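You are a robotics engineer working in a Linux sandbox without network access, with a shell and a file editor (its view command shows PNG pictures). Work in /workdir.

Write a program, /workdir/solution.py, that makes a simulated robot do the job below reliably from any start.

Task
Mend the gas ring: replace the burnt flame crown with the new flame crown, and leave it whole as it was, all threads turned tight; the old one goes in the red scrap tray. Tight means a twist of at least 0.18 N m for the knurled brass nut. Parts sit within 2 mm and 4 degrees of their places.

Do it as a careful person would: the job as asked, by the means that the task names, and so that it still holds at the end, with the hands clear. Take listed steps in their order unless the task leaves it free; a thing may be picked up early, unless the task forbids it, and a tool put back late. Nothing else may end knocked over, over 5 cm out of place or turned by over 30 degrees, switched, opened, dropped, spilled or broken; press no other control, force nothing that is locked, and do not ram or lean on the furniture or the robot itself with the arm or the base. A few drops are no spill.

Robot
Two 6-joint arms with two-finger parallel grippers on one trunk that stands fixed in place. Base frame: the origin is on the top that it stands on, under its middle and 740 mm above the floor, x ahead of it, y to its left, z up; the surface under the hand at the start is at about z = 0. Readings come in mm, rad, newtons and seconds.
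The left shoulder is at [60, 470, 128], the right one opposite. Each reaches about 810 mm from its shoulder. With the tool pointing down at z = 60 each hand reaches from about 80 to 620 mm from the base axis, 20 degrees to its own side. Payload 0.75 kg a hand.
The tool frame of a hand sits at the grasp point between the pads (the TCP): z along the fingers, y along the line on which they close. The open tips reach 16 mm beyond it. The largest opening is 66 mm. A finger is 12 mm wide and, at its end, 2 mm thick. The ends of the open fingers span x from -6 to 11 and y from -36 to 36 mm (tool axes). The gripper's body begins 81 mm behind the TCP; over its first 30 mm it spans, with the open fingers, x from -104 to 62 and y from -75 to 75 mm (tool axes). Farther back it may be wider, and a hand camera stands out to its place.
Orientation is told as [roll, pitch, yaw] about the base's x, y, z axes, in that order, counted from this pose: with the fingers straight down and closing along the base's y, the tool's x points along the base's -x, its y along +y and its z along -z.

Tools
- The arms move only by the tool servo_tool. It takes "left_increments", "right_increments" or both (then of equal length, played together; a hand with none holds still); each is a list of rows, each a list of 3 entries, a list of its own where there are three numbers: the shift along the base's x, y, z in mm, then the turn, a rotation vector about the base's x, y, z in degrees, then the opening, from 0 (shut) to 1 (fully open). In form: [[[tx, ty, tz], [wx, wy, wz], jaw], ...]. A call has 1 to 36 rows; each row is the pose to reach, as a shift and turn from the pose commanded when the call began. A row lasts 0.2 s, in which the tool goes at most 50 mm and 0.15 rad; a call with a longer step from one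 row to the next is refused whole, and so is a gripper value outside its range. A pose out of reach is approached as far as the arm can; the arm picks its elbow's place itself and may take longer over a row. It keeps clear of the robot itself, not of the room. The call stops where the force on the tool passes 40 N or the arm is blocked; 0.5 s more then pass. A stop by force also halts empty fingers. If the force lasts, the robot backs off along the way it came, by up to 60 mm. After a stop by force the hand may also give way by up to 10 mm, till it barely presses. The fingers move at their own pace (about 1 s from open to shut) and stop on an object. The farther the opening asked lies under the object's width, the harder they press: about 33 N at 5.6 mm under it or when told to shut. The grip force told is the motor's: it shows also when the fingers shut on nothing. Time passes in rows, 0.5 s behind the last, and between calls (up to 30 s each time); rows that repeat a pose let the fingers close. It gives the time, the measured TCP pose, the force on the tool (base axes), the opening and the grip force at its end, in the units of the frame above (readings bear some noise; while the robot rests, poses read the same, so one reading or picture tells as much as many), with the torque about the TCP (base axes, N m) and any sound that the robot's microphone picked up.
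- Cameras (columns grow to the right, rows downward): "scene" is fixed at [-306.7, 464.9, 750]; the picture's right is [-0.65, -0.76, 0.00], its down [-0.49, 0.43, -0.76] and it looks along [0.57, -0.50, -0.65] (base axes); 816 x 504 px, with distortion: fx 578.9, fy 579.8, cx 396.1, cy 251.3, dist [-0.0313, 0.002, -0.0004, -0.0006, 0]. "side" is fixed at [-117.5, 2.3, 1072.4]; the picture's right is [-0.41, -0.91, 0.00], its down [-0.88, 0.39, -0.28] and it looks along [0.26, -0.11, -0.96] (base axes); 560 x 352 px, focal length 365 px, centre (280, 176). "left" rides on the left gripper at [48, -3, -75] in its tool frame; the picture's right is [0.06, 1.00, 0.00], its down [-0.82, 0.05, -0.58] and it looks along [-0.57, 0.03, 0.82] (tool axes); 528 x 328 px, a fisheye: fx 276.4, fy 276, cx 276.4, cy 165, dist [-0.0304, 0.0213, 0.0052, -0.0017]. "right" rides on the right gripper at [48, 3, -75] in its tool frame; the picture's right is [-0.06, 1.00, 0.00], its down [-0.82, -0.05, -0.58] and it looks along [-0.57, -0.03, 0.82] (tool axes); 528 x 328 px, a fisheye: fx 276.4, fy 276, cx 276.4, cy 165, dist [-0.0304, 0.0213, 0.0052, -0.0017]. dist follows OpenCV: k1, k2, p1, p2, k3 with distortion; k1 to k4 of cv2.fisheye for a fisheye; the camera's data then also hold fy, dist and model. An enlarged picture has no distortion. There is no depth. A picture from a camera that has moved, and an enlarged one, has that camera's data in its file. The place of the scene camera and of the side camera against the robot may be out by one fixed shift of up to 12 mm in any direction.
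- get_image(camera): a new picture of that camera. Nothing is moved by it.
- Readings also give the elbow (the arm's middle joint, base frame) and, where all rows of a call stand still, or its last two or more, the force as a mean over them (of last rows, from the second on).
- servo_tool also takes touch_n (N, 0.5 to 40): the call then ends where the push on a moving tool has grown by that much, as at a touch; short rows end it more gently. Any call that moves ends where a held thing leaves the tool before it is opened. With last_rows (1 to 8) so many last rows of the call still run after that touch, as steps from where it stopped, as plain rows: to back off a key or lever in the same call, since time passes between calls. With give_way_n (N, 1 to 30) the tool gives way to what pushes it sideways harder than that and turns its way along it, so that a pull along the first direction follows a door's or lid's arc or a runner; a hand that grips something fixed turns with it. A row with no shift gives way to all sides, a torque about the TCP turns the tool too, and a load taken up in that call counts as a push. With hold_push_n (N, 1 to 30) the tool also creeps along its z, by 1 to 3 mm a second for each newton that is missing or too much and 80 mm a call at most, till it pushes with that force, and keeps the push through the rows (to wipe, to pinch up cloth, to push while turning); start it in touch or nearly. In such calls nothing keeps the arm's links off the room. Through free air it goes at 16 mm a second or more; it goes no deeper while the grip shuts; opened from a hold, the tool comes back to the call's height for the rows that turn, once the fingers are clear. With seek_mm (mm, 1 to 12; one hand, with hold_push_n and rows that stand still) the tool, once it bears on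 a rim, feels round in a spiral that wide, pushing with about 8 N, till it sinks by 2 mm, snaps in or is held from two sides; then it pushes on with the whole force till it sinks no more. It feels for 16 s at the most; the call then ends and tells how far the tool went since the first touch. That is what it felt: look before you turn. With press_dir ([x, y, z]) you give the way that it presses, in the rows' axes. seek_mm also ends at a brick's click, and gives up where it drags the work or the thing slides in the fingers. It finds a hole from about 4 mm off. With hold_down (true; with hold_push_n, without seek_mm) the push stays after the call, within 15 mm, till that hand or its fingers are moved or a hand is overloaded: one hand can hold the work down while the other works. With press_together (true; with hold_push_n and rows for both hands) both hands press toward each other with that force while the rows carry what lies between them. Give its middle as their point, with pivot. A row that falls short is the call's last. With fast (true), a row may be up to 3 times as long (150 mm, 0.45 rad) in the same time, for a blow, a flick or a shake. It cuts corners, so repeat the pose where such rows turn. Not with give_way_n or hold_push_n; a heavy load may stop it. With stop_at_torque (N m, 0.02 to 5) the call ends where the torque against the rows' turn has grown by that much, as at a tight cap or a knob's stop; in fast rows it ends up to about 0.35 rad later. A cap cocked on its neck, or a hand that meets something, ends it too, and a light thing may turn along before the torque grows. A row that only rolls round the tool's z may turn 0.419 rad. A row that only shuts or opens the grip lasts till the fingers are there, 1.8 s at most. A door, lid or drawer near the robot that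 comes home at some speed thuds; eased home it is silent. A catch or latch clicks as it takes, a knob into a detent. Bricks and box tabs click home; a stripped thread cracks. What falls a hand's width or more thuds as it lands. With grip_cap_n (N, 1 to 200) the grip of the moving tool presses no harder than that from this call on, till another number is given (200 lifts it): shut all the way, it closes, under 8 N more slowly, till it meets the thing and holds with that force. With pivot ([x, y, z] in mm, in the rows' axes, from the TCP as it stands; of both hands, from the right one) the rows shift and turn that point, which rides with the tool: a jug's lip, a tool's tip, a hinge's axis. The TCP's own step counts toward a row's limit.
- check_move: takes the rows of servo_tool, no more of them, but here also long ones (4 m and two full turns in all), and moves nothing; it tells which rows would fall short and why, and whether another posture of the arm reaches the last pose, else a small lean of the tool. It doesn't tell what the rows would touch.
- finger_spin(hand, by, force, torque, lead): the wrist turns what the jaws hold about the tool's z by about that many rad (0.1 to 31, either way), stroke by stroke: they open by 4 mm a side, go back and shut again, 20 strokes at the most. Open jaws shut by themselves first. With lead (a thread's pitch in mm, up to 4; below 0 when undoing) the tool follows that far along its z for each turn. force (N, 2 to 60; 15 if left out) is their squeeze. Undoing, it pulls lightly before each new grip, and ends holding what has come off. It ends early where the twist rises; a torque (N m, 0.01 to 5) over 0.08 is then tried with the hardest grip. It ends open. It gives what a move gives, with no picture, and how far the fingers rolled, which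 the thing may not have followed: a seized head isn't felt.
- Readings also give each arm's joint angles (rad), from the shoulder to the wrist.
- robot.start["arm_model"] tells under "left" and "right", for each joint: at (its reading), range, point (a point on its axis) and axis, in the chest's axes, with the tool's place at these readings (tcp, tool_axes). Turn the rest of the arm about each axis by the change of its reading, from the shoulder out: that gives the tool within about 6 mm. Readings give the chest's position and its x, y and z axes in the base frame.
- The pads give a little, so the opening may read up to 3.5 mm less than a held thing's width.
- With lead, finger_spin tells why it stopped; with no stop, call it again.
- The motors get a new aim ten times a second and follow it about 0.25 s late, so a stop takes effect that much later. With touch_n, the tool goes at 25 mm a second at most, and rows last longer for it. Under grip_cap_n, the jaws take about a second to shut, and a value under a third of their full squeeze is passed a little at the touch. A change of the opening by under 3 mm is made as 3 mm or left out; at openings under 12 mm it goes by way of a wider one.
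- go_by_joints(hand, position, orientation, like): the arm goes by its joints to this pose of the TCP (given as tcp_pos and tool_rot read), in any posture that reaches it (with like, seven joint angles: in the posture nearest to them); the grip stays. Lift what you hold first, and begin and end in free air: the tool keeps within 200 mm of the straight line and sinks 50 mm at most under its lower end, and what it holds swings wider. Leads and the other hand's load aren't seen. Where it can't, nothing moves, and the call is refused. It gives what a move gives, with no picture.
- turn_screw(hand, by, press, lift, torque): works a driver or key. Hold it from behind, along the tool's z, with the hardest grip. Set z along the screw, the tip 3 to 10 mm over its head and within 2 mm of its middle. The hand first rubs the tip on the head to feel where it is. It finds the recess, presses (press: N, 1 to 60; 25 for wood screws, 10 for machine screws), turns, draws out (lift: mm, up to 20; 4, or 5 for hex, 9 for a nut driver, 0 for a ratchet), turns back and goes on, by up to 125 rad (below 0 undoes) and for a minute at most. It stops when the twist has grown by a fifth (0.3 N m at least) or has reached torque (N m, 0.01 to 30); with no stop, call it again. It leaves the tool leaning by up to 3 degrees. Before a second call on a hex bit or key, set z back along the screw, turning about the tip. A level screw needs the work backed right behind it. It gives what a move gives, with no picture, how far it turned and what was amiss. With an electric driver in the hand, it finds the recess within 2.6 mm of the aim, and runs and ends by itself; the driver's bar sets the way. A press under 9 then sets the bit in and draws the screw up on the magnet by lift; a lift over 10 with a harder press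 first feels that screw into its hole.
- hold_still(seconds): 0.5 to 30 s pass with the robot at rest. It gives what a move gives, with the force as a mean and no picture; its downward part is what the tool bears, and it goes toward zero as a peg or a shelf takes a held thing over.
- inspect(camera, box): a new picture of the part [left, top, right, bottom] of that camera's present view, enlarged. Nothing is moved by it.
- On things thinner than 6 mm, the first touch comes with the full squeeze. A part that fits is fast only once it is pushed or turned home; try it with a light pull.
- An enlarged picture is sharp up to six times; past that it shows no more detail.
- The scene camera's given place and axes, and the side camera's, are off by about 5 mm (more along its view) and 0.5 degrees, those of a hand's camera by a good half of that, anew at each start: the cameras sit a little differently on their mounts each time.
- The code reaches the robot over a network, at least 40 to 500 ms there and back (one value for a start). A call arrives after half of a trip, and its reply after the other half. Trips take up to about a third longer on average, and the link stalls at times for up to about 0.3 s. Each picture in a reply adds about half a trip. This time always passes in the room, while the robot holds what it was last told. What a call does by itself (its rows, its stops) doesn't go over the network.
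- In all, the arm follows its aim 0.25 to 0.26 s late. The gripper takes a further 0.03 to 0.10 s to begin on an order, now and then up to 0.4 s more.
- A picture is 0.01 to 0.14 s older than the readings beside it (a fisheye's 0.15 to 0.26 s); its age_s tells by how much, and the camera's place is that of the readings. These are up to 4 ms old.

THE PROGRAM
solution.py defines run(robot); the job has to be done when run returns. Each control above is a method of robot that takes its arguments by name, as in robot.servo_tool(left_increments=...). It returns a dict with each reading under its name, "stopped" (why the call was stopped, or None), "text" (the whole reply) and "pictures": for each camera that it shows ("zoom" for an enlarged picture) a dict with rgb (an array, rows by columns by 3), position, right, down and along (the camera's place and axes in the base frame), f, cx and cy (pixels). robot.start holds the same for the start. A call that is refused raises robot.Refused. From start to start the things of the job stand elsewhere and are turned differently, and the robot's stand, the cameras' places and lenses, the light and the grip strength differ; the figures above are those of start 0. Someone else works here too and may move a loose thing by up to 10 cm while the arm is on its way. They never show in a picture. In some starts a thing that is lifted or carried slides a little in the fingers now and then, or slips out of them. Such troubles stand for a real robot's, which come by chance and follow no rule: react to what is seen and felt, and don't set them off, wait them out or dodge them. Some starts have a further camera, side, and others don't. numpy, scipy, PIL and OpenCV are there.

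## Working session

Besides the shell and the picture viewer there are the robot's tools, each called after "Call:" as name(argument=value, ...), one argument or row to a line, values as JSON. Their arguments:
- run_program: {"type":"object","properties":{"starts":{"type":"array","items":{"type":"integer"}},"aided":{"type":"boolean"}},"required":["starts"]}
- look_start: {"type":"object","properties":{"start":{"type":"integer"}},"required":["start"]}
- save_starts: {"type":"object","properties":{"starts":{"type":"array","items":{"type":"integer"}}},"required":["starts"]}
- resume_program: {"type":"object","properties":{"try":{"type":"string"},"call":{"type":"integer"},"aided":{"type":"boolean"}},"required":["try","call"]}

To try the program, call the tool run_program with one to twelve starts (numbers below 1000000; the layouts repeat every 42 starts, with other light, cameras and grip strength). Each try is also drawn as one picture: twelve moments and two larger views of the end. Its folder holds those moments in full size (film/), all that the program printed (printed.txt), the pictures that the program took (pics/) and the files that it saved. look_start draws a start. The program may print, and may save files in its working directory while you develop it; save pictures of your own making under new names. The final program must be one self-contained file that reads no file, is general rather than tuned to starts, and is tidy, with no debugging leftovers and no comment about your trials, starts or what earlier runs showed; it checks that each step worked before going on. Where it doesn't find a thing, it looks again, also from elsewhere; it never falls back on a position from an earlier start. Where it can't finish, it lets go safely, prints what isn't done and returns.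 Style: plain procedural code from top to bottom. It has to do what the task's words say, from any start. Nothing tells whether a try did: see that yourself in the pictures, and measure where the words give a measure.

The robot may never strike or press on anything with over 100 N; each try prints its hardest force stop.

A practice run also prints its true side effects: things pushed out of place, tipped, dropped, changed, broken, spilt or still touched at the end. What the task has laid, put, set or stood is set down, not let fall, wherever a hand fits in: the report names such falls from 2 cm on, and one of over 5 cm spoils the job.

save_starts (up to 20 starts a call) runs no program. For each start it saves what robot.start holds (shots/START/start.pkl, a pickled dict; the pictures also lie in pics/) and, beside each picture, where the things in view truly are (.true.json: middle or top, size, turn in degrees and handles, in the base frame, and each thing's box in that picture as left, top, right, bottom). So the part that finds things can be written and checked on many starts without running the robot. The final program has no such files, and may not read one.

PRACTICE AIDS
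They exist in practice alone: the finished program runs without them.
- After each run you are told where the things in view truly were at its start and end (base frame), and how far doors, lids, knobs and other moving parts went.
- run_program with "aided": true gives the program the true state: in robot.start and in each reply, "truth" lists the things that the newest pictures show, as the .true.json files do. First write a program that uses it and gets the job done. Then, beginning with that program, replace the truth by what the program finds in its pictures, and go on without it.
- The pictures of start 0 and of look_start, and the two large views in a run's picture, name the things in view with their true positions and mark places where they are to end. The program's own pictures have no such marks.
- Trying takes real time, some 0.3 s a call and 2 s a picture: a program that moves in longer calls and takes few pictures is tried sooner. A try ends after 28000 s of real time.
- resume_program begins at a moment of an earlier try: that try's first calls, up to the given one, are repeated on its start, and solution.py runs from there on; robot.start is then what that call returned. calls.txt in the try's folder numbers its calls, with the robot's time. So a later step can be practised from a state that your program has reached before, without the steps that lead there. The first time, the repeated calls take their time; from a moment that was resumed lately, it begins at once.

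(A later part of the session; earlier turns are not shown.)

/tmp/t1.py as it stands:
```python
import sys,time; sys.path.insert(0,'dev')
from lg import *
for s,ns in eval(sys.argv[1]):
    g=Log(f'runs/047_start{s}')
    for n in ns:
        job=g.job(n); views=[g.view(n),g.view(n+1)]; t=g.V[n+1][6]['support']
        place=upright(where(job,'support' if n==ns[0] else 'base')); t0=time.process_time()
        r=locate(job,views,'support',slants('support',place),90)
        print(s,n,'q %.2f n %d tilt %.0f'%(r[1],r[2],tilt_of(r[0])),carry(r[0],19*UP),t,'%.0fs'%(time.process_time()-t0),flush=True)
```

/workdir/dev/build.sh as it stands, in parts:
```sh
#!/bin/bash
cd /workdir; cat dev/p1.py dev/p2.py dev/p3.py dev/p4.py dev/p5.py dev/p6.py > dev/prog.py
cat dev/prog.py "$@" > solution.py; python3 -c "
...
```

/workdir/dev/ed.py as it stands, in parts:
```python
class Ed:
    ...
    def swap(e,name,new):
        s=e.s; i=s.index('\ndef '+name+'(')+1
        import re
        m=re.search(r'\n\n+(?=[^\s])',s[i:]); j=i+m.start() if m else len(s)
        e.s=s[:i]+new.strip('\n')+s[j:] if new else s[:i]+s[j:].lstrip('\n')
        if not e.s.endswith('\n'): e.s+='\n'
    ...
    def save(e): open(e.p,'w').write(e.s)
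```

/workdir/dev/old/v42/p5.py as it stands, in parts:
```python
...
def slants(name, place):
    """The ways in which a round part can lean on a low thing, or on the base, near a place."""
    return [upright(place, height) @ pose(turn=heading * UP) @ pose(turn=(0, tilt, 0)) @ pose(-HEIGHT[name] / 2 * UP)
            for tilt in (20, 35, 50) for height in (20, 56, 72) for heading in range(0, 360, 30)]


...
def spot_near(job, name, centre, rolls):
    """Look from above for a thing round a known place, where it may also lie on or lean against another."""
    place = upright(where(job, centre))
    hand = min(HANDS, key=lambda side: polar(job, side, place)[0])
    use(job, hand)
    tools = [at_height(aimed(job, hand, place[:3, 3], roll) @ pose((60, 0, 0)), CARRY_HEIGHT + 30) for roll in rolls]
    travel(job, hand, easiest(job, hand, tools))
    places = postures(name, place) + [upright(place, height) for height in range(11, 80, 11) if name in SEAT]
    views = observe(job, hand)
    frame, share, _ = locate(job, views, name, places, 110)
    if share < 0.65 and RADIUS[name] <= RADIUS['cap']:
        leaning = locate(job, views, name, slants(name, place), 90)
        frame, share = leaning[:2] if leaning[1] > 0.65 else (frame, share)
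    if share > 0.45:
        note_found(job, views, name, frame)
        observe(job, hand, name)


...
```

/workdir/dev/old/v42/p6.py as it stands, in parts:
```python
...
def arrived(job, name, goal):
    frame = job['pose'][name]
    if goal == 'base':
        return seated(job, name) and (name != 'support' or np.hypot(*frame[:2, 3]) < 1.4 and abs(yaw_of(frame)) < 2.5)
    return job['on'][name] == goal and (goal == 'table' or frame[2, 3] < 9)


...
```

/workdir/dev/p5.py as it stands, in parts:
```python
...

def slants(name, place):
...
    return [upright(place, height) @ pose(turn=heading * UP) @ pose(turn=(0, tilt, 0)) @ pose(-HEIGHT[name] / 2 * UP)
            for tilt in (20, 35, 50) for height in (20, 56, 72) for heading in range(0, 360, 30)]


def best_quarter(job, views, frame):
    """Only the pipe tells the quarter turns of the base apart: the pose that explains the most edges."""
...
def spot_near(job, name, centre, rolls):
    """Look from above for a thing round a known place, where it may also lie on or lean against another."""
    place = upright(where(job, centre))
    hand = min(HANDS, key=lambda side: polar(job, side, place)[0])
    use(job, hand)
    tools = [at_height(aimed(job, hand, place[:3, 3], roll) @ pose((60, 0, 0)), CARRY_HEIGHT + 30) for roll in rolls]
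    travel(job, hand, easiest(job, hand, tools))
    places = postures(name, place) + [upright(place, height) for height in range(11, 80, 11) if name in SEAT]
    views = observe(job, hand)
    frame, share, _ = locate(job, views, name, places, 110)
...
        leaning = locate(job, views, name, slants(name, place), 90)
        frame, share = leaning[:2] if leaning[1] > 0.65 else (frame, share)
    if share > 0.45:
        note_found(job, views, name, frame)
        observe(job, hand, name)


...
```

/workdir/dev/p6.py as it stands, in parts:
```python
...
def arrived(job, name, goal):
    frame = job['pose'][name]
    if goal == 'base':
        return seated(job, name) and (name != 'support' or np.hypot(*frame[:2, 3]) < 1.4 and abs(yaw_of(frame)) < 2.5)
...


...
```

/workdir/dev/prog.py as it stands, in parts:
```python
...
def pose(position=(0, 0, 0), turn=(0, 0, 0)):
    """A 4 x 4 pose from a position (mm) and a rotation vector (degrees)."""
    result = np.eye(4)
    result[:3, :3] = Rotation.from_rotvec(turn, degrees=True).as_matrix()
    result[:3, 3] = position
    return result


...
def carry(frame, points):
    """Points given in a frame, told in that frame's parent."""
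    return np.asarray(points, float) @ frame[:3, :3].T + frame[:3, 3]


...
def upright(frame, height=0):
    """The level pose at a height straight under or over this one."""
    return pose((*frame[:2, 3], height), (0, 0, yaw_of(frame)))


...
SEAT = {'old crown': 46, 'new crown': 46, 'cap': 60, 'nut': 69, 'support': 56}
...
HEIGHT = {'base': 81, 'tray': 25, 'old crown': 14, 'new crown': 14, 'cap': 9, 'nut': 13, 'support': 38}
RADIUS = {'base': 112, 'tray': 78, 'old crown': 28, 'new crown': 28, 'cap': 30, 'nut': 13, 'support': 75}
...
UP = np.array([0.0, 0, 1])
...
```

```bash
cd /workdir; export OPENBLAS_NUM_THREADS=1; cat dev/ed.py; cat dev/build.sh; python3 - <<'E'
import re
p='dev/p5.py'; s=open(p).read()
a="    if share < 0.65 and RADIUS[name] <= RADIUS['cap']:\n"
if a in s: s=s.replace(a,"    if share < 0.65 and name in SEAT:\n")
s=s.replace('"""The ways in which a round part can lean on a low thing, or on the base, near a place."""','"""The ways in which a part can lean on a low thing, or on the base, near a place."""')
open(p,'w').write(s)
p='dev/p6.py'; s=open(p).read()
a="    return job['on'][name] == goal and (goal == 'table' or frame[2, 3] < 9)\n"
if a in s: s=s.replace(a,"    return job['on'][name] == goal and (name in ('nut', 'cap') or frame[2, 3] < 9)\n")
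open(p,'w').write(s)
E
grep -n "name in SEAT:" dev/p5.py; grep -n "('nut', 'cap')" dev/p6.py
```

```text
class Ed:
    def __init__(s,p): s.p=p; s.s=open(p).read()
    def swap(e,name,new):
        s=e.s; i=s.index('\ndef '+name+'(')+1
        import re
        m=re.search(r'\n\n+(?=[^\s])',s[i:]); j=i+m.start() if m else len(s)
        e.s=s[:i]+new.strip('\n')+s[j:] if new else s[:i]+s[j:].lstrip('\n')
        if not e.s.endswith('\n'): e.s+='\n'
    def rep(e,a,b,n=1):
        assert e.s.count(a)>=1,('missing',a)
        assert n==0 or e.s.count(a)==n,('count',e.s.count(a),a)
        e.s=e.s.replace(a,b)
    def save(e): open(e.p,'w').write(e.s)
#!/bin/bash
cd /workdir; cat dev/p1.py dev/p2.py dev/p3.py dev/p4.py dev/p5.py dev/p6.py > dev/prog.py
cat dev/prog.py "$@" > solution.py; python3 -c "
import ast;ast.parse(open('solution.py').read())"; wc -l dev/prog.py
python3 dev/lint.py dev/prog.py
244:    if share < 0.65 and name in SEAT:
330:    return job['on'][name] == goal and (name in ('nut', 'cap') or frame[2, 3] < 9)
```

```bash
cd /workdir; dev/build.sh dev/debug.py dev/drop2.py; df -h /workdir | tail -1
```

```text
1249 dev/prog.py
unused: ['run'] long lines: []
/dev/vda        252G  8.4G   73G  11% /
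```

Call:
run_program(
  starts=[33,36,39,41],
  aided=true,
)

```text
start 33: the program ran to its end; ended at 730 s after 428 calls; force stops 0; side effects: none; picture: runs/048_start33/film.png
truly, at the start (base frame, mm): cast iron gas ring middle [270.0, -79.0, 41.0], turned -129.0 degrees; new flame crown middle [295.0, 271.0, 7.0], turned 165.0 degrees; enamel burner cap middle [295.0, -47.0, 65.0], turned -129.0 degrees; pan support middle [295.0, -47.0, 75.0], turned -129.0 degrees; knurled brass nut middle [295.0, -47.0, 76.0], turned -129.0 degrees; burnt flame crown middle [295.0, -47.0, 53.0], turned -129.0 degrees; scrap top [416.0, -419.0, 4.0], turned -84.0 degrees; leaflet middle [571.0, -20.0, 133.0], turned -83.0 degrees; red scrap tray middle [416.0, -419.0, 13.0], turned -84.0 degrees
truly, at the end (base frame, mm): cast iron gas ring middle [270.0, -78.0, 41.0], turned -129.0 degrees; new flame crown middle [295.0, 271.0, 7.0], turned 165.0 degrees; enamel burner cap middle [295.0, -47.0, 65.0], turned -129.0 degrees; pan support middle [301.0, -245.0, 19.0], turned -30.0 degrees; knurled brass nut middle [295.0, -47.0, 76.0], turned -129.0 degrees; burnt flame crown middle [295.0, -47.0, 53.0], turned -129.0 degrees; scrap top [416.0, -419.0, 4.0], turned -84.0 degrees; red scrap tray middle [416.0, -419.0, 13.0], turned -84.0 degrees; short mould end middle [360.0, 582.0, 35.0], turned 0.0 degrees; draining block middle [360.0, 610.0, 10.0], turned -90.0 degrees; short mould end middle [360.0, 638.0, 35.0], turned 0.0 degrees; leaflet middle [571.0, -20.0, 133.0], turned -83.0 degrees
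52 support aim 102: r 108 z [-17.0, 129.0] tilt 32 -> True r 219 z [0.0, 38.0] tilt 0 56
143 support aim 95: r 97 z [-18.0, 135.0] tilt 35 -> True r 215 z [0.0, 38.0] tilt 0 53
236 support aim 70: r 85 z [-13.0, 135.0] tilt 38 -> True r 217 z [0.0, 38.0] tilt 0 60
331 support aim 97: r 102 z [-17.0, 131.0] tilt 34 -> True r 216 z [0.0, 38.0] tilt 0 57
421 support aim 163: r 198 z [0.0, 38.0] tilt 0 -> True r 198 z [0.0, 38.0] tilt 0 7
calls 428 cpu 184

start 36: the program ran to its end; ended at 636 s after 461 calls; force stops 0; side effects: none; picture: runs/048_start36/film.png
truly, at the start (base frame, mm): cast iron gas ring middle [296.0, -14.0, 41.0], turned -120.0 degrees; new flame crown middle [368.0, 305.0, 7.0], turned 135.0 degrees; enamel burner cap middle [317.0, 20.0, 65.0], turned -120.0 degrees; pan support middle [317.0, 20.0, 75.0], turned -120.0 degrees; knurled brass nut middle [317.0, 20.0, 76.0], turned -120.0 degrees; burnt flame crown middle [317.0, 20.0, 53.0], turned -120.0 degrees; scrap top [493.0, -389.0, 4.0], turned -73.0 degrees; leaflet middle [595.0, -23.0, 133.0], turned -88.0 degrees; red scrap tray middle [493.0, -389.0, 13.0], turned -73.0 degrees
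truly, at the end (base frame, mm): cast iron gas ring middle [297.0, -15.0, 41.0], turned -121.0 degrees; new flame crown middle [368.0, 305.0, 7.0], turned 135.0 degrees; enamel burner cap middle [317.0, 20.0, 65.0], turned -121.0 degrees; pan support middle [189.0, 183.0, 19.0], turned -121.0 degrees; knurled brass nut middle [317.0, 20.0, 76.0], turned -121.0 degrees; burnt flame crown middle [317.0, 20.0, 53.0], turned -121.0 degrees; scrap top [493.0, -389.0, 4.0], turned -73.0 degrees; red scrap tray middle [493.0, -389.0, 13.0], turned -73.0 degrees; short mould end middle [360.0, 582.0, 35.0], turned 0.0 degrees; draining block middle [360.0, 610.0, 10.0], turned -90.0 degrees; leaflet middle [595.0, -23.0, 133.0], turned -88.0 degrees
49 support aim 149: r 152 z [-6.0, 104.0] tilt 25 -> True r 215 z [0.0, 38.0] tilt 0 56
141 support aim 73: r 83 z [-5.0, 128.0] tilt 39 -> True r 215 z [0.0, 38.0] tilt 0 66
239 support aim 99: r 89 z [-18.0, 138.0] tilt 37 -> True r 211 z [0.0, 38.0] tilt 0 50
323 support aim 129: r 115 z [-12.0, 120.0] tilt 30 -> True r 181 z [0.0, 38.0] tilt 0 47
407 support aim 77: r 81 z [-13.0, 139.0] tilt 40 -> True r 208 z [0.0, 38.0] tilt 0 54
calls 461 cpu 149

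start 39: the program ran to its end; ended at 749 s after 525 calls; force stops 0; side effects: none; picture: runs/048_start39/film.png
truly, at the start (base frame, mm): cast iron gas ring middle [202.0, -36.0, 41.0], turned -76.0 degrees; new flame crown middle [279.0, 315.0, 7.0], turned -133.0 degrees; enamel burner cap middle [192.0, 4.0, 65.0], turned -76.0 degrees; pan support middle [192.0, 4.0, 75.0], turned -76.0 degrees; knurled brass nut middle [192.0, 4.0, 76.0], turned -76.0 degrees; burnt flame crown middle [192.0, 4.0, 53.0], turned -76.0 degrees; scrap top [307.0, -338.0, 4.0], turned -93.0 degrees; leaflet middle [538.0, -7.0, 133.0], turned -104.0 degrees; red scrap tray middle [307.0, -338.0, 13.0], turned -93.0 degrees
truly, at the end (base frame, mm): cast iron gas ring middle [202.0, -36.0, 41.0], turned -76.0 degrees; new flame crown middle [279.0, 315.0, 7.0], turned -133.0 degrees; enamel burner cap middle [192.0, 4.0, 65.0], turned -76.0 degrees; pan support middle [87.0, 197.0, 19.0], turned 103.0 degrees; knurled brass nut middle [192.0, 4.0, 76.0], turned -76.0 degrees; burnt flame crown middle [192.0, 4.0, 53.0], turned -76.0 degrees; scrap top [307.0, -338.0, 4.0], turned -93.0 degrees; red scrap tray middle [307.0, -338.0, 13.0], turned -93.0 degrees; short mould end middle [360.0, 582.0, 35.0], turned 0.0 degrees
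59 support aim 34: r 34 z [62.0, 100.0] tilt 0 -> True r 222 z [0.0, 38.0] tilt 0 56
151 support aim 127: r 115 z [-8.0, 117.0] tilt 31 -> True r 213 z [0.0, 38.0] tilt 0 82
273 support aim 96: r 91 z [-7.0, 126.0] tilt 37 -> True r 223 z [0.0, 38.0] tilt 0 60
373 support aim 84: r 90 z [-16.0, 136.0] tilt 37 -> True r 214 z [0.0, 38.0] tilt 0 60
470 support aim 14: r 8 z [55.0, 103.0] tilt 3 -> True r 221 z [0.0, 38.0] tilt 0 55
calls 525 cpu 177

start 41: the program ran to its end; ended at 520 s after 480 calls; force stops 0; side effects: none; picture: runs/048_start41/film.png
truly, at the start (base frame, mm): cast iron gas ring middle [337.0, -46.0, 41.0], turned -138.0 degrees; new flame crown middle [209.0, 242.0, 7.0], turned -172.0 degrees; enamel burner cap middle [366.0, -18.0, 65.0], turned -138.0 degrees; pan support middle [366.0, -18.0, 75.0], turned -138.0 degrees; knurled brass nut middle [366.0, -18.0, 76.0], turned -138.0 degrees; burnt flame crown middle [366.0, -19.0, 53.0], turned -138.0 degrees; scrap top [388.0, -341.0, 4.0], turned -92.0 degrees; red scrap tray middle [388.0, -341.0, 13.0], turned -92.0 degrees; leaflet middle [615.0, 8.0, 133.0], turned -87.0 degrees
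truly, at the end (base frame, mm): cast iron gas ring middle [337.0, -46.0, 41.0], turned -138.0 degrees; new flame crown middle [209.0, 242.0, 7.0], turned -172.0 degrees; enamel burner cap middle [366.0, -19.0, 65.0], turned -138.0 degrees; pan support middle [221.0, -249.0, 19.0], turned -137.0 degrees; knurled brass nut middle [366.0, -19.0, 76.0], turned -138.0 degrees; burnt flame crown middle [366.0, -19.0, 53.0], turned -138.0 degrees; scrap top [388.0, -341.0, 4.0], turned -92.0 degrees; red scrap tray middle [388.0, -341.0, 13.0], turned -92.0 degrees; short mould end middle [360.0, 582.0, 35.0], turned 0.0 degrees; draining block middle [360.0, 610.0, 10.0], turned -90.0 degrees; short mould end middle [360.0, 638.0, 35.0], turned 0.0 degrees
49 support aim 119: r 127 z [-4.0, 110.0] tilt 29 -> True r 272 z [0.0, 38.0] tilt 0 60
141 support aim 44: r 55 z [45.0, 115.0] tilt 10 -> True r 273 z [0.0, 38.0] tilt 0 61
237 support aim 35: r 34 z [62.0, 100.0] tilt 0 -> True r 273 z [0.0, 38.0] tilt 0 58
331 support aim 57: r 66 z [28.0, 128.0] tilt 20 -> True r 272 z [0.0, 38.0] tilt 0 56
422 support aim 31: r 21 z [49.0, 113.0] tilt 8 -> True r 272 z [0.0, 38.0] tilt 0 58
calls 480 cpu 46
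```

```bash
cd /workdir; export OPENBLAS_NUM_THREADS=1; python3 - <<'E'
import sys; sys.path.insert(0,'dev')
from ed import Ed
e=Ed('dev/p5.py')
e.swap('slants','''
def slants(name, place):
    """The ways in which a part can lean on a low thing, or on the base, near a place."""
    axes = [carry(pose(turn=heading * UP), (1, 0, 0)) for heading in range(0, 360, 30)]
    return [upright(place, height) @ pose(turn=tilt * axis) @ pose(-HEIGHT[name] / 2 * UP)
            for tilt in (20, 35, 50) for height in (20, 56, 72) for axis in axes]
''')
e.save()
E
dev/build.sh dev/debug.py; python3 /tmp/t1.py "[(33,[56]),(36,[133])]" > /tmp/a.txt & python3 /tmp/t1.py "[(39,[60]),(41,[52])]" > /tmp/b.txt; wait; cat /tmp/a.txt /tmp/b.txt; mkdir -p dev/old/v48; cp dev/p?.py dev/old/v48/; ls runs | sed 's/.*start//' | sort -n | uniq | tail -3
```

```text
1250 dev/prog.py
unused: ['run'] long lines: []
33 56 q 0.94 n 653 tilt 36 [ 313.28 -127.18   60.27] ([315.0, -137.0], [-18.0, 137.0], -134.0, 36) 33s
36 133 q 0.94 n 631 tilt 40 [258.56  74.85  62.5 ] ([256.0, 72.0], [-6.0, 131.0], -125.0, 40) 33s
39 60 q 0.90 n 622 tilt 38 [183.17  92.31  60.39] ([183.0, 89.0], [-7.0, 128.0], -74.0, 38) 33s
41 52 q 0.96 n 760 tilt 33 [ 317.15 -139.38   57.02] ([317.0, -138.0], [-17.0, 132.0], -146.0, 34) 35s
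193
195
197
```

Call:
run_program(
  starts=[210,211,212,213,214,215,216,217,218,219,220,221],
  aided=true,
)

```text
start 210: the program ran to its end; ended at 1435 s after 927 calls; force stops 0; side effects: none; picture: runs/049_start210/film.png
truly, at the start (base frame, mm): cast iron gas ring middle [268.0, -57.0, 41.0], turned -117.0 degrees; new flame crown middle [196.0, 329.0, 7.0], turned 173.0 degrees; enamel burner cap middle [287.0, -21.0, 65.0], turned -117.0 degrees; pan support middle [287.0, -21.0, 75.0], turned -117.0 degrees; knurled brass nut middle [287.0, -21.0, 76.0], turned -117.0 degrees; burnt flame crown middle [287.0, -21.0, 53.0], turned -117.0 degrees; scrap top [304.0, -487.0, 4.0], turned -72.0 degrees; leaflet middle [534.0, -191.0, 133.0], turned -88.0 degrees; red scrap tray middle [304.0, -487.0, 13.0], turned -72.0 degrees
truly, at the end (base frame, mm): cast iron gas ring middle [266.0, -60.0, 41.0], turned -116.0 degrees; new flame crown middle [284.0, -24.0, 53.0], turned 157.0 degrees; enamel burner cap middle [284.0, -24.0, 64.0], turned -111.0 degrees; pan support middle [284.0, -24.0, 75.0], turned -116.0 degrees; knurled brass nut middle [284.0, -24.0, 75.0], turned 177.0 degrees; burnt flame crown middle [303.0, -489.0, 11.0], turned -176.0 degrees; scrap top [304.0, -487.0, 4.0], turned -72.0 degrees; short mould end middle [360.0, 482.0, 35.0], turned 0.0 degrees; red scrap tray middle [304.0, -487.0, 13.0], turned -72.0 degrees; short mould end middle [360.0, 538.0, 35.0], turned 0.0 degrees; draining block middle [360.0, 510.0, 10.0], turned -90.0 degrees; leaflet middle [534.0, -191.0, 133.0], turned -88.0 degrees
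Bringing the cap to the table: the cap slipped out of the fingers.
The gas ring is mended.
calls 927 cpu 57

start 211: the program ran to its end; ended at 943 s after 806 calls; force stops 0; side effects: none; picture: runs/049_start211/film.png
truly, at the start (base frame, mm): cast iron gas ring middle [280.0, -131.0, 41.0], turned -98.0 degrees; new flame crown middle [109.0, 45.0, 7.0], turned 32.0 degrees; enamel burner cap middle [286.0, -91.0, 65.0], turned -98.0 degrees; pan support middle [286.0, -91.0, 75.0], turned -98.0 degrees; knurled brass nut middle [286.0, -91.0, 76.0], turned -98.0 degrees; burnt flame crown middle [286.0, -91.0, 53.0], turned -98.0 degrees; scrap top [260.0, -417.0, 4.0], turned -100.0 degrees; short mould end middle [310.0, 582.0, 35.0], turned 0.0 degrees; short mould end middle [310.0, 638.0, 35.0], turned 0.0 degrees; red scrap tray middle [260.0, -417.0, 13.0], turned -100.0 degrees; draining block middle [310.0, 610.0, 10.0], turned -90.0 degrees; leaflet middle [532.0, -10.0, 133.0], turned -93.0 degrees
truly, at the end (base frame, mm): cast iron gas ring middle [279.0, -134.0, 41.0], turned -97.0 degrees; new flame crown middle [283.0, -94.0, 53.0], turned 9.0 degrees; enamel burner cap middle [284.0, -94.0, 64.0], turned -5.0 degrees; pan support middle [284.0, -95.0, 75.0], turned -98.0 degrees; knurled brass nut middle [284.0, -94.0, 75.0], turned 127.0 degrees; burnt flame crown middle [257.0, -413.0, 11.0], turned -143.0 degrees; scrap top [260.0, -417.0, 4.0], turned -100.0 degrees; red scrap tray middle [260.0, -417.0, 13.0], turned -100.0 degrees; short mould end middle [310.0, 582.0, 35.0], turned 0.0 degrees; draining block middle [310.0, 610.0, 10.0], turned -90.0 degrees; short mould end middle [310.0, 638.0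, 35.0], turned 0.0 degrees
The gas ring is mended.
calls 806 cpu 47

start 212: the program ran to its end; ended at 1085 s after 855 calls; force stops 0; side effects: none; picture: runs/049_start212/film.png
truly, at the start (base frame, mm): cast iron gas ring middle [261.0, -66.0, 41.0], turned -98.0 degrees; new flame crown middle [176.0, 185.0, 7.0], turned -41.0 degrees; enamel burner cap middle [267.0, -26.0, 65.0], turned -98.0 degrees; pan support middle [267.0, -26.0, 75.0], turned -98.0 degrees; knurled brass nut middle [267.0, -26.0, 76.0], turned -98.0 degrees; burnt flame crown middle [267.0, -26.0, 53.0], turned -98.0 degrees; scrap top [491.0, -404.0, 4.0], turned -62.0 degrees; leaflet middle [559.0, 15.0, 133.0], turned -82.0 degrees; red scrap tray middle [491.0, -404.0, 13.0], turned -62.0 degrees
truly, at the end (base frame, mm): cast iron gas ring middle [260.0, -66.0, 41.0], turned -98.0 degrees; new flame crown middle [265.0, -26.0, 53.0], turned -38.0 degrees; enamel burner cap middle [265.0, -26.0, 64.0], turned -90.0 degrees; pan support middle [265.0, -26.0, 75.0], turned -98.0 degrees; knurled brass nut middle [265.0, -26.0, 75.0], turned 133.0 degrees; burnt flame crown middle [492.0, -402.0, 11.0], turned -151.0 degrees; scrap top [491.0, -404.0, 4.0], turned -62.0 degrees; short mould end middle [360.0, 582.0, 35.0], turned 0.0 degrees; red scrap tray middle [491.0, -404.0, 13.0], turned -62.0 degrees; draining block middle [360.0, 610.0, 10.0], turned -90.0 degrees; short mould end middle [360.0, 638.0, 35.0], turned 0.0 degrees
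The gas ring is mended.
calls 855 cpu 49

start 213: the program ran to its end; ended at 1136 s after 879 calls; force stops 0; side effects: none; picture: runs/049_start213/film.png
truly, at the start (base frame, mm): cast iron gas ring middle [284.0, 66.0, 41.0], turned -62.0 degrees; new flame crown middle [213.0, 369.0, 7.0], turned -106.0 degrees; enamel burner cap middle [265.0, 102.0, 65.0], turned -62.0 degrees; pan support middle [265.0, 102.0, 75.0], turned -62.0 degrees; knurled brass nut middle [265.0, 102.0, 76.0], turned -62.0 degrees; burnt flame crown middle [265.0, 102.0, 53.0], turned -62.0 degrees; scrap top [461.0, -372.0, 4.0], turned -63.0 degrees; leaflet middle [574.0, 25.0, 133.0], turned -87.0 degrees; red scrap tray middle [461.0, -372.0, 13.0], turned -63.0 degrees
truly, at the end (base frame, mm): cast iron gas ring middle [281.0, 72.0, 41.0], turned -64.0 degrees; new flame crown middle [264.0, 107.0, 53.0], turned -138.0 degrees; enamel burner cap middle [263.0, 107.0, 64.0], turned -76.0 degrees; pan support middle [264.0, 107.0, 75.0], turned -64.0 degrees; knurled brass nut middle [263.0, 108.0, 75.0], turned -151.0 degrees; burnt flame crown middle [462.0, -372.0, 11.0], turned -122.0 degrees; scrap top [461.0, -372.0, 4.0], turned -63.0 degrees; red scrap tray middle [461.0, -372.0, 13.0], turned -63.0 degrees; short mould end middle [360.0, 582.0, 35.0], turned 0.0 degrees; draining block middle [360.0, 610.0, 10.0], turned -90.0 degrees; short mould end middle [360.0, 638.0, 35.0], turned 0.0 degrees
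Bringing the support to the base: the support slipped out of the fingers.
The gas ring is mended.
calls 879 cpu 55

start 214: the program ran to its end; ended at 1002 s after 851 calls; force stops 0; side effects: none; picture: runs/049_start214/film.png
truly, at the start (base frame, mm): cast iron gas ring middle [244.0, 36.0, 41.0], turned -145.0 degrees; new flame crown middle [311.0, 325.0, 7.0], turned 26.0 degrees; enamel burner cap middle [277.0, 59.0, 65.0], turned -145.0 degrees; pan support middle [277.0, 59.0, 75.0], turned -145.0 degrees; knurled brass nut middle [277.0, 59.0, 76.0], turned -145.0 degrees; burnt flame crown middle [277.0, 59.0, 53.0], turned -145.0 degrees; scrap top [331.0, -389.0, 4.0], turned -126.0 degrees; leaflet middle [598.0, -120.0, 133.0], turned -83.0 degrees; short mould end middle [360.0, 582.0, 35.0], turned 0.0 degrees; draining block middle [360.0, 610.0, 10.0], turned -90.0 degrees; red scrap tray middle [331.0, -389.0, 13.0], turned -126.0 degrees; short mould end middle [360.0, 638.0, 35.0], turned 0.0 degrees
truly, at the end (base frame, mm): cast iron gas ring middle [242.0, 38.0, 41.0], turned -145.0 degrees; new flame crown middle [275.0, 61.0, 53.0], turned 6.0 degrees; enamel burner cap middle [276.0, 61.0, 64.0], turned -143.0 degrees; pan support middle [275.0, 62.0, 75.0], turned -145.0 degrees; knurled brass nut middle [275.0, 62.0, 75.0], turned 160.0 degrees; burnt flame crown middle [331.0, -385.0, 11.0], turned 160.0 degrees; scrap top [332.0, -389.0, 4.0], turned -126.0 degrees; red scrap tray middle [332.0, -389.0, 13.0], turned -126.0 degrees; short mould end middle [360.0, 582.0, 35.0], turned 0.0 degrees; draining block middle [360.0, 610.0, 10.0], turned -90.0 degrees; short mould end middle [360.0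, 638.0, 35.0], turned 0.0 degrees; leaflet middle [598.0, -120.0, 133.0], turned -83.0 degrees
The gas ring is mended.
calls 851 cpu 45

start 215: the program ran to its end; ended at 1075 s after 844 calls; force stops 0; side effects: none; picture: runs/049_start215/film.png
truly, at the start (base frame, mm): cast iron gas ring middle [253.0, -60.0, 41.0], turned -103.0 degrees; new flame crown middle [307.0, 263.0, 7.0], turned 130.0 degrees; enamel burner cap middle [262.0, -21.0, 65.0], turned -103.0 degrees; pan support middle [262.0, -21.0, 75.0], turned -103.0 degrees; knurled brass nut middle [262.0, -21.0, 76.0], turned -103.0 degrees; burnt flame crown middle [262.0, -21.0, 53.0], turned -103.0 degrees; scrap top [434.0, -307.0, 4.0], turned -57.0 degrees; leaflet middle [575.0, 110.0, 133.0], turned -92.0 degrees; red scrap tray middle [434.0, -307.0, 13.0], turned -57.0 degrees
truly, at the end (base frame, mm): cast iron gas ring middle [250.0, -66.0, 41.0], turned -103.0 degrees; new flame crown middle [259.0, -27.0, 53.0], turned 107.0 degrees; enamel burner cap middle [260.0, -27.0, 64.0], turned -116.0 degrees; pan support middle [259.0, -26.0, 75.0], turned -103.0 degrees; knurled brass nut middle [259.0, -27.0, 75.0], turned 149.0 degrees; burnt flame crown middle [433.0, -304.0, 11.0], turned -148.0 degrees; scrap top [433.0, -304.0, 4.0], turned -57.0 degrees; red scrap tray middle [433.0, -304.0, 13.0], turned -57.0 degrees; short mould end middle [360.0, 582.0, 35.0], turned 0.0 degrees; draining block middle [360.0, 610.0, 10.0], turned -90.0 degrees; short mould end middle [360.0, 638.0, 35.0], turned 0.0 degrees; leaflet middle [575.0, 110.0, 133.0], turned -92.0 degrees
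The gas ring is mended.
calls 844 cpu 47

start 216: the program ran to its end; ended at 1315 s after 1003 calls; force stops 0; side effects: none; picture: runs/049_start216/film.png
truly, at the start (base frame, mm): cast iron gas ring middle [291.0, -23.0, 41.0], turned -93.0 degrees; new flame crown middle [319.0, 269.0, 7.0], turned -146.0 degrees; enamel burner cap middle [293.0, 17.0, 65.0], turned -93.0 degrees; pan support middle [293.0, 17.0, 75.0], turned -93.0 degrees; knurled brass nut middle [293.0, 17.0, 76.0], turned -93.0 degrees; burnt flame crown middle [293.0, 17.0, 53.0], turned -93.0 degrees; scrap top [266.0, -338.0, 4.0], turned -54.0 degrees; leaflet middle [614.0, 35.0, 133.0], turned -90.0 degrees; red scrap tray middle [266.0, -338.0, 13.0], turned -54.0 degrees
truly, at the end (base frame, mm): cast iron gas ring middle [287.0, -18.0, 41.0], turned -93.0 degrees; new flame crown middle [290.0, 22.0, 53.0], turned -169.0 degrees; enamel burner cap middle [290.0, 22.0, 64.0], turned -65.0 degrees; pan support middle [290.0, 22.0, 75.0], turned -94.0 degrees; knurled brass nut middle [290.0, 23.0, 75.0], turned 16.0 degrees; burnt flame crown middle [266.0, -338.0, 11.0], turned -130.0 degrees; scrap top [266.0, -338.0, 4.0], turned -54.0 degrees; red scrap tray middle [266.0, -338.0, 13.0], turned -54.0 degrees; short mould end middle [360.0, 582.0, 35.0], turned 0.0 degrees; draining block middle [360.0, 610.0, 10.0], turned -90.0 degrees; short mould end middle [360.0, 638.0, 35.0], turned 0.0 degrees
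Bringing the support to the table: the support slipped out of the fingers.
Bringing the cap to the base: the cap slipped out of the fingers.
Bringing the nut to the base: the nut slipped out of the fingers.
The gas ring is mended.
calls 1003 cpu 82

start 217: the program ran to its end; ended at 1234 s after 850 calls; force stops 0; side effects: none; picture: runs/049_start217/film.png
truly, at the start (base frame, mm): cast iron gas ring middle [293.0, 27.0, 41.0], turned -24.0 degrees; new flame crown middle [400.0, 341.0, 7.0], turned 125.0 degrees; enamel burner cap middle [256.0, 44.0, 65.0], turned -24.0 degrees; pan support middle [256.0, 44.0, 75.0], turned -24.0 degrees; knurled brass nut middle [256.0, 44.0, 76.0], turned -24.0 degrees; burnt flame crown middle [256.0, 44.0, 53.0], turned -24.0 degrees; scrap top [431.0, -402.0, 4.0], turned -65.0 degrees; leaflet middle [618.0, -91.0, 133.0], turned -90.0 degrees; red scrap tray middle [431.0, -402.0, 13.0], turned -65.0 degrees; short mould end middle [360.0, 582.0, 35.0], turned 0.0 degrees; draining block middle [360.0, 610.0, 10.0], turned -90.0 degrees
truly, at the end (base frame, mm): cast iron gas ring middle [288.0, 36.0, 41.0], turned -26.0 degrees; new flame crown middle [251.0, 54.0, 53.0], turned 78.0 degrees; enamel burner cap middle [252.0, 54.0, 64.0], turned -28.0 degrees; pan support middle [253.0, 55.0, 75.0], turned -26.0 degrees; knurled brass nut middle [251.0, 54.0, 75.0], turned -175.0 degrees; burnt flame crown middle [434.0, -401.0, 11.0], turned -94.0 degrees; scrap top [432.0, -402.0, 4.0], turned -65.0 degrees; red scrap tray middle [432.0, -402.0, 13.0], turned -65.0 degrees; short mould end middle [360.0, 582.0, 35.0], turned 0.0 degrees; draining block middle [360.0, 610.0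, 10.0], turned -90.0 degrees; short mould end middle [360.0, 638.0, 35.0], turned 0.0 degrees
Bringing the new crown to the base: the new crown is not where it was.
The gas ring is mended.
calls 850 cpu 50

start 218: the program ran to its end; ended at 966 s after 811 calls; force stops 0; side effects: none; picture: runs/049_start218/film.png
truly, at the start (base frame, mm): cast iron gas ring middle [218.0, -65.0, 41.0], turned -44.0 degrees; new flame crown middle [324.0, 211.0, 7.0], turned 53.0 degrees; enamel burner cap middle [189.0, -37.0, 65.0], turned -44.0 degrees; pan support middle [189.0, -37.0, 75.0], turned -44.0 degrees; knurled brass nut middle [189.0, -37.0, 76.0], turned -44.0 degrees; burnt flame crown middle [189.0, -37.0, 53.0], turned -44.0 degrees; scrap top [292.0, -403.0, 4.0], turned -85.0 degrees; red scrap tray middle [292.0, -403.0, 13.0], turned -85.0 degrees; leaflet middle [569.0, -122.0, 133.0], turned -99.0 degrees
truly, at the end (base frame, mm): cast iron gas ring middle [217.0, -68.0, 41.0], turned -44.0 degrees; new flame crown middle [188.0, -40.0, 53.0], turned 61.0 degrees; enamel burner cap middle [188.0, -41.0, 64.0], turned -86.0 degrees; pan support middle [188.0, -40.0, 75.0], turned -43.0 degrees; knurled brass nut middle [188.0, -40.0, 75.0], turned 122.0 degrees; burnt flame crown middle [292.0, -401.0, 11.0], turned -100.0 degrees; scrap top [292.0, -403.0, 4.0], turned -85.0 degrees; red scrap tray middle [292.0, -403.0, 13.0], turned -85.0 degrees; short mould end middle [360.0, 582.0, 35.0], turned 0.0 degrees; draining block middle [360.0, 610.0, 10.0], turned -90.0 degrees; short mould end middle [360.0, 638.0, 35.0], turned 0.0 degrees; leaflet middle [569.0, -122.0, 133.0], turned -99.0 degrees
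The gas ring is mended.
calls 811 cpu 46

start 219: the program ran to its end; ended at 1139 s after 797 calls; force stops 0; side effects: none; picture: runs/049_start219/film.png
truly, at the start (base frame, mm): cast iron gas ring middle [239.0, -92.0, 41.0], turned -39.0 degrees; new flame crown middle [326.0, 252.0, 7.0], turned 57.0 degrees; enamel burner cap middle [208.0, -67.0, 65.0], turned -39.0 degrees; pan support middle [208.0, -67.0, 75.0], turned -39.0 degrees; knurled brass nut middle [208.0, -67.0, 76.0], turned -39.0 degrees; burnt flame crown middle [208.0, -67.0, 53.0], turned -39.0 degrees; scrap top [287.0, -430.0, 4.0], turned -54.0 degrees; leaflet middle [516.0, -34.0, 133.0], turned -89.0 degrees; red scrap tray middle [287.0, -430.0, 13.0], turned -54.0 degrees
truly, at the end (base frame, mm): cast iron gas ring middle [238.0, -95.0, 41.0], turned -39.0 degrees; new flame crown middle [207.0, -70.0, 53.0], turned 7.0 degrees; enamel burner cap middle [207.0, -70.0, 64.0], turned 22.0 degrees; pan support middle [207.0, -69.0, 75.0], turned -39.0 degrees; knurled brass nut middle [207.0, -70.0, 75.0], turned 124.0 degrees; burnt flame crown middle [287.0, -433.0, 11.0], turned -86.0 degrees; scrap top [287.0, -430.0, 4.0], turned -54.0 degrees; red scrap tray middle [287.0, -430.0, 13.0], turned -54.0 degrees; draining block middle [360.0, 610.0, 10.0], turned -90.0 degrees; leaflet middle [516.0, -34.0, 133.0], turned -89.0 degrees
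The gas ring is mended.
calls 797 cpu 54

start 220: the program ran to its end; ended at 1180 s after 887 calls; force stops 0; side effects: none; picture: runs/049_start220/film.png
truly, at the start (base frame, mm): cast iron gas ring middle [279.0, -52.0, 41.0], turned -123.0 degrees; new flame crown middle [175.0, 206.0, 7.0], turned -48.0 degrees; enamel burner cap middle [301.0, -18.0, 65.0], turned -123.0 degrees; pan support middle [301.0, -18.0, 75.0], turned -123.0 degrees; knurled brass nut middle [301.0, -18.0, 76.0], turned -123.0 degrees; burnt flame crown middle [301.0, -18.0, 53.0], turned -123.0 degrees; scrap top [238.0, -374.0, 4.0], turned -75.0 degrees; leaflet middle [589.0, -185.0, 133.0], turned -88.0 degrees; red scrap tray middle [238.0, -374.0, 13.0], turned -75.0 degrees; short mould end middle [360.0, 482.0, 35.0], turned 0.0 degrees
truly, at the end (base frame, mm): cast iron gas ring middle [276.0, -58.0, 41.0], turned -123.0 degrees; new flame crown middle [298.0, -24.0, 53.0], turned -50.0 degrees; enamel burner cap middle [298.0, -24.0, 64.0], turned -95.0 degrees; pan support middle [297.0, -24.0, 75.0], turned -124.0 degrees; knurled brass nut middle [298.0, -25.0, 75.0], turned -30.0 degrees; burnt flame crown middle [234.0, -374.0, 11.0], turned -149.0 degrees; scrap top [238.0, -374.0, 4.0], turned -75.0 degrees; red scrap tray middle [238.0, -374.0, 13.0], turned -75.0 degrees; short mould end middle [360.0, 482.0, 35.0], turned 0.0 degrees; short mould end middle [360.0, 538.0, 35.0], turned 0.0 degrees; draining block middle [360.0, 510.0, 10.0], turned -90.0 degrees; leaflet middle [589.0, -185.0, 133.0], turned -88.0 degrees
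The gas ring is mended.
calls 887 cpu 75

start 221: the program ran to its end; ended at 1099 s after 829 calls; force stops 0; side effects: none; picture: runs/049_start221/film.png
truly, at the start (base frame, mm): cast iron gas ring middle [220.0, -69.0, 41.0], turned -84.0 degrees; new flame crown middle [271.0, 281.0, 7.0], turned -4.0 degrees; enamel burner cap middle [215.0, -29.0, 65.0], turned -84.0 degrees; pan support middle [215.0, -29.0, 75.0], turned -84.0 degrees; knurled brass nut middle [215.0, -29.0, 76.0], turned -84.0 degrees; burnt flame crown middle [215.0, -29.0, 53.0], turned -84.0 degrees; scrap top [407.0, -502.0, 4.0], turned -55.0 degrees; leaflet middle [594.0, -178.0, 133.0], turned -84.0 degrees; red scrap tray middle [407.0, -502.0, 13.0], turned -55.0 degrees
truly, at the end (base frame, mm): cast iron gas ring middle [218.0, -72.0, 41.0], turned -84.0 degrees; new flame crown middle [214.0, -33.0, 53.0], turned -39.0 degrees; enamel burner cap middle [214.0, -32.0, 64.0], turned -84.0 degrees; pan support middle [215.0, -33.0, 75.0], turned -84.0 degrees; knurled brass nut middle [214.0, -32.0, 75.0], turned 131.0 degrees; burnt flame crown middle [405.0, -500.0, 11.0], turned -160.0 degrees; scrap top [407.0, -502.0, 4.0], turned -55.0 degrees; short mould end middle [360.0, 482.0, 35.0], turned 0.0 degrees; short mould end middle [360.0, 538.0, 35.0], turned 0.0 degrees; draining block middle [360.0, 510.0, 10.0], turned -90.0 degrees; red scrap tray middle [407.0, -502.0, 13.0], turned -55.0 degrees; leaflet middle [594.0, -178.0, 133.0], turned -84.0 degrees
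The gas ring is mended.
calls 829 cpu 44
```

```bash
cd /workdir; export OPENBLAS_NUM_THREADS=1; for s in $(seq 210 221); do echo -n "$s: "; grep "part support" runs/049_start$s/trace.txt | tail -1 | cut -c1-80 | tr -s ' ' | tr '\n' ' '; grep "= wrench" runs/049_start$s/trace.txt | awk '{printf "%s ", $NF}'; echo; done; cat dev/final_off.py; ls runs/049_start217; grep -v "^truly" runs/049_start217/printed.txt | head
```

```text
210:  919 part support [ 0.48 -0.1 56. ] tilt 0.0 yaw 0.6 True ([284.0, -24.0] 0.26 0.36 0.34 0.39 
211:  798 part support [ 0.72 0.31 56. ] tilt 0.0 yaw -0.3 True ([284.0, -95.0 0.29 0.35 0.40 0.44 
212:  847 part support [ 0.2 -0.41 56. ] tilt 0.0 yaw 0.1 True ([265.0, -26.0] 0.32 0.12 0.15 0.41 0.41 0.37 
213:  871 part support [ 0.1 0.06 56. ] tilt 0.0 yaw 0.1 True ([264.0, 107.0] 0.31 0.17 0.36 0.40 0.40 
214:  843 part support [-0.23 -0.38 56. ] tilt 0.0 yaw -0.1 True ([275.0, 62.0] 0.38 0.35 0.32 0.33 
215:  836 part support [-0.05 -0.16 56. ] tilt 0.0 yaw -0.2 True ([259.0, -26.0 0.24 0.41 0.36 0.37 
216:  995 part support [ 1.25 0.56 56. ] tilt 0.0 yaw -0.4 True ([290.0, 22.0] 0.36 0.42 0.36 0.43 
217:  842 part support [ 0.7 1.09 56. ] tilt 0.0 yaw 0.6 True ([253.0, 55.0], 0.38 0.31 0.40 0.39 
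218:  803 part support [ 0.22 0.55 56. ] tilt 0.0 yaw 0.1 True ([188.0, -40.0] 0.34 0.38 0.41 0.39 
219:  788 part support [-0.27 0.57 56. ] tilt 0.0 yaw -0.2 True ([207.0, -69.0 0.31 0.15 0.29 0.37 0.36 
220:  879 part support [-0.29 -0.57 56. ] tilt 0.0 yaw -0.2 True ([297.0, -24.0 0.29 0.37 0.38 0.35 
221:  821 part support [ 0.4 0.6 56. ] tilt 0.0 yaw 0.6 True ([215.0, -33.0], [ 0.32 0.10 0.24 0.38 0.38 
# measure the support's offset from the last hand pictures of a plain run: final_off.py RUN:x,y,yaw ...
import sys,glob,json; sys.path.insert(0,'/workdir/dev')
from lg import *
for a in sys.argv[1:]:
    run,t=a.split(':'); x,y,yaw=map(float,t.split(','))
    vs=[]
    for f in sorted(glob.glob('runs/%s/pics/*.png'%run),key=lambda f:int(f.split('/')[-1].split('_')[0]))[-2:]:
        p=json.load(open(f[:-3]+'json')); p['rgb']=cv2.imread(f)[...,::-1]; vs.append(as_view(p))
    P={k:pose(SEAT[k]*UP) for k in ('new crown','cap','nut','support')}
    S=lambda *k: joined(SHAPE['base'],*[placed(SHAPE[n],P[n]) for n in k]); g=pose((x,y,0),(0,0,yaw)); sl=[10,10,10,3,3,5]; A=S('cap','nut','support')
    b=best_fit(fit(vs,A,s,[],sl,(24,16,10,6,4)) for s in [g]+likeliest(sweep(vs[0],A,g,30,[-10,-5,0,5,10]),4))[0]
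    for _ in range(3):
        b,q,_n=fit(vs,S('nut'),b,[(SHAPE[k],b@P[k]) for k in P if k!='nut'],sl,(10,6,4))
        f,q2,_n=fit(vs,SHAPE['support'],b@P['support'],[(S('cap','nut','new crown'),b)],[1,1,.01,.01,.01,2],(12,6,4)); P['support']=inv(b)@f
    print(run,'support off %.2f mm, %.1f deg (fits %.2f %.2f)'%(np.hypot(*P['support'][:2,3]),yaw_of(P['support']),q,q2))
calls.txt
film
film.png
log.pkl
pics
printed.txt
solution.py
trace.txt
Bringing the new crown to the base: the new crown is not where it was.
The gas ring is mended.
calls 850 cpu 50
```

```bash
cd /workdir; dev/build.sh; cmp solution.py dev/prog.py && echo same; grep -n -i "truth\|open(\|pickle\|debug\|import " solution.py; grep -n "print(" solution.py; sed -n 80,125p dev/p1.py
```

```text
1250 dev/prog.py
unused: ['run'] long lines: []
same
10:import cv2
11:import numpy as np
12:from scipy.spatial.transform import Rotation
1213:            print(f'Bringing the {name} to the {goal}: {trouble}.')
1226:            print(f'Clearing the hands: {trouble}.')
1227:    print('Not done: the hands are not clear.')
1236:        print(f'Not done: bringing the {name} to the {goal}.')
1238:        print('The gas ring is mended.')
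    edges = np.concatenate([np.stack([a, b, normal, np.roll(normal, 1, 0)], 2),
                            np.stack([a, d, normal, np.roll(normal, 1, 1)], 2)]).reshape(-1, 4, 3)
    edges = edges[(np.linalg.norm(np.cross(edges[:, 2], edges[:, 3]), axis=1) > 0.02)
                  & (np.linalg.norm(edges[:, 0] - edges[:, 1], axis=1) > 0.01)]
    real = np.linalg.norm(area, axis=2) > 1e-6
    return {'quads': np.stack([a, b, c, d], 2)[real], 'normals': normal[real],
            'paint': np.full(real.sum(), paint), 'edges': edges}


def lathe(profile, paint, sides=32, frame=np.eye(4)):
    """A turned part from its (radius, height) outline."""
    angle = np.arange(sides) * 2 * np.pi / sides
    return skin([carry(frame, np.c_[r * np.cos(angle), r * np.sin(angle), np.full(sides, z)])
                 for r, z in profile], paint)


def ribs(outline, width, paint, angles):
    """Upright plates with a (radius, height) outline, one at each angle round the axis."""
    outline = np.array(outline, float)
    middle = np.broadcast_to(outline.mean(0), outline.shape)
    rings = [np.c_[ring[:, 0], np.full(len(ring), side * width / 2), ring[:, 1]]
             for ring, side in ((middle, -1), (outline, -1), (outline, 1), (middle, 1))]
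    return joined(*[skin(carry(pose(turn=(0, 0, angle)), rings), paint) for angle in angles])


def joined(*shapes):
    return {key: np.concatenate([shape[key] for shape in shapes]) for key in shapes[0]}


def placed(shape, frame):
    spin = frame[:3, :3].T
    return {'quads': carry(frame, shape['quads']), 'normals': shape['normals'] @ spin, 'paint': shape['paint'],
            'edges': np.concatenate([carry(frame, shape['edges'][:, :2]), shape['edges'][:, 2:] @ spin], 1)}
```

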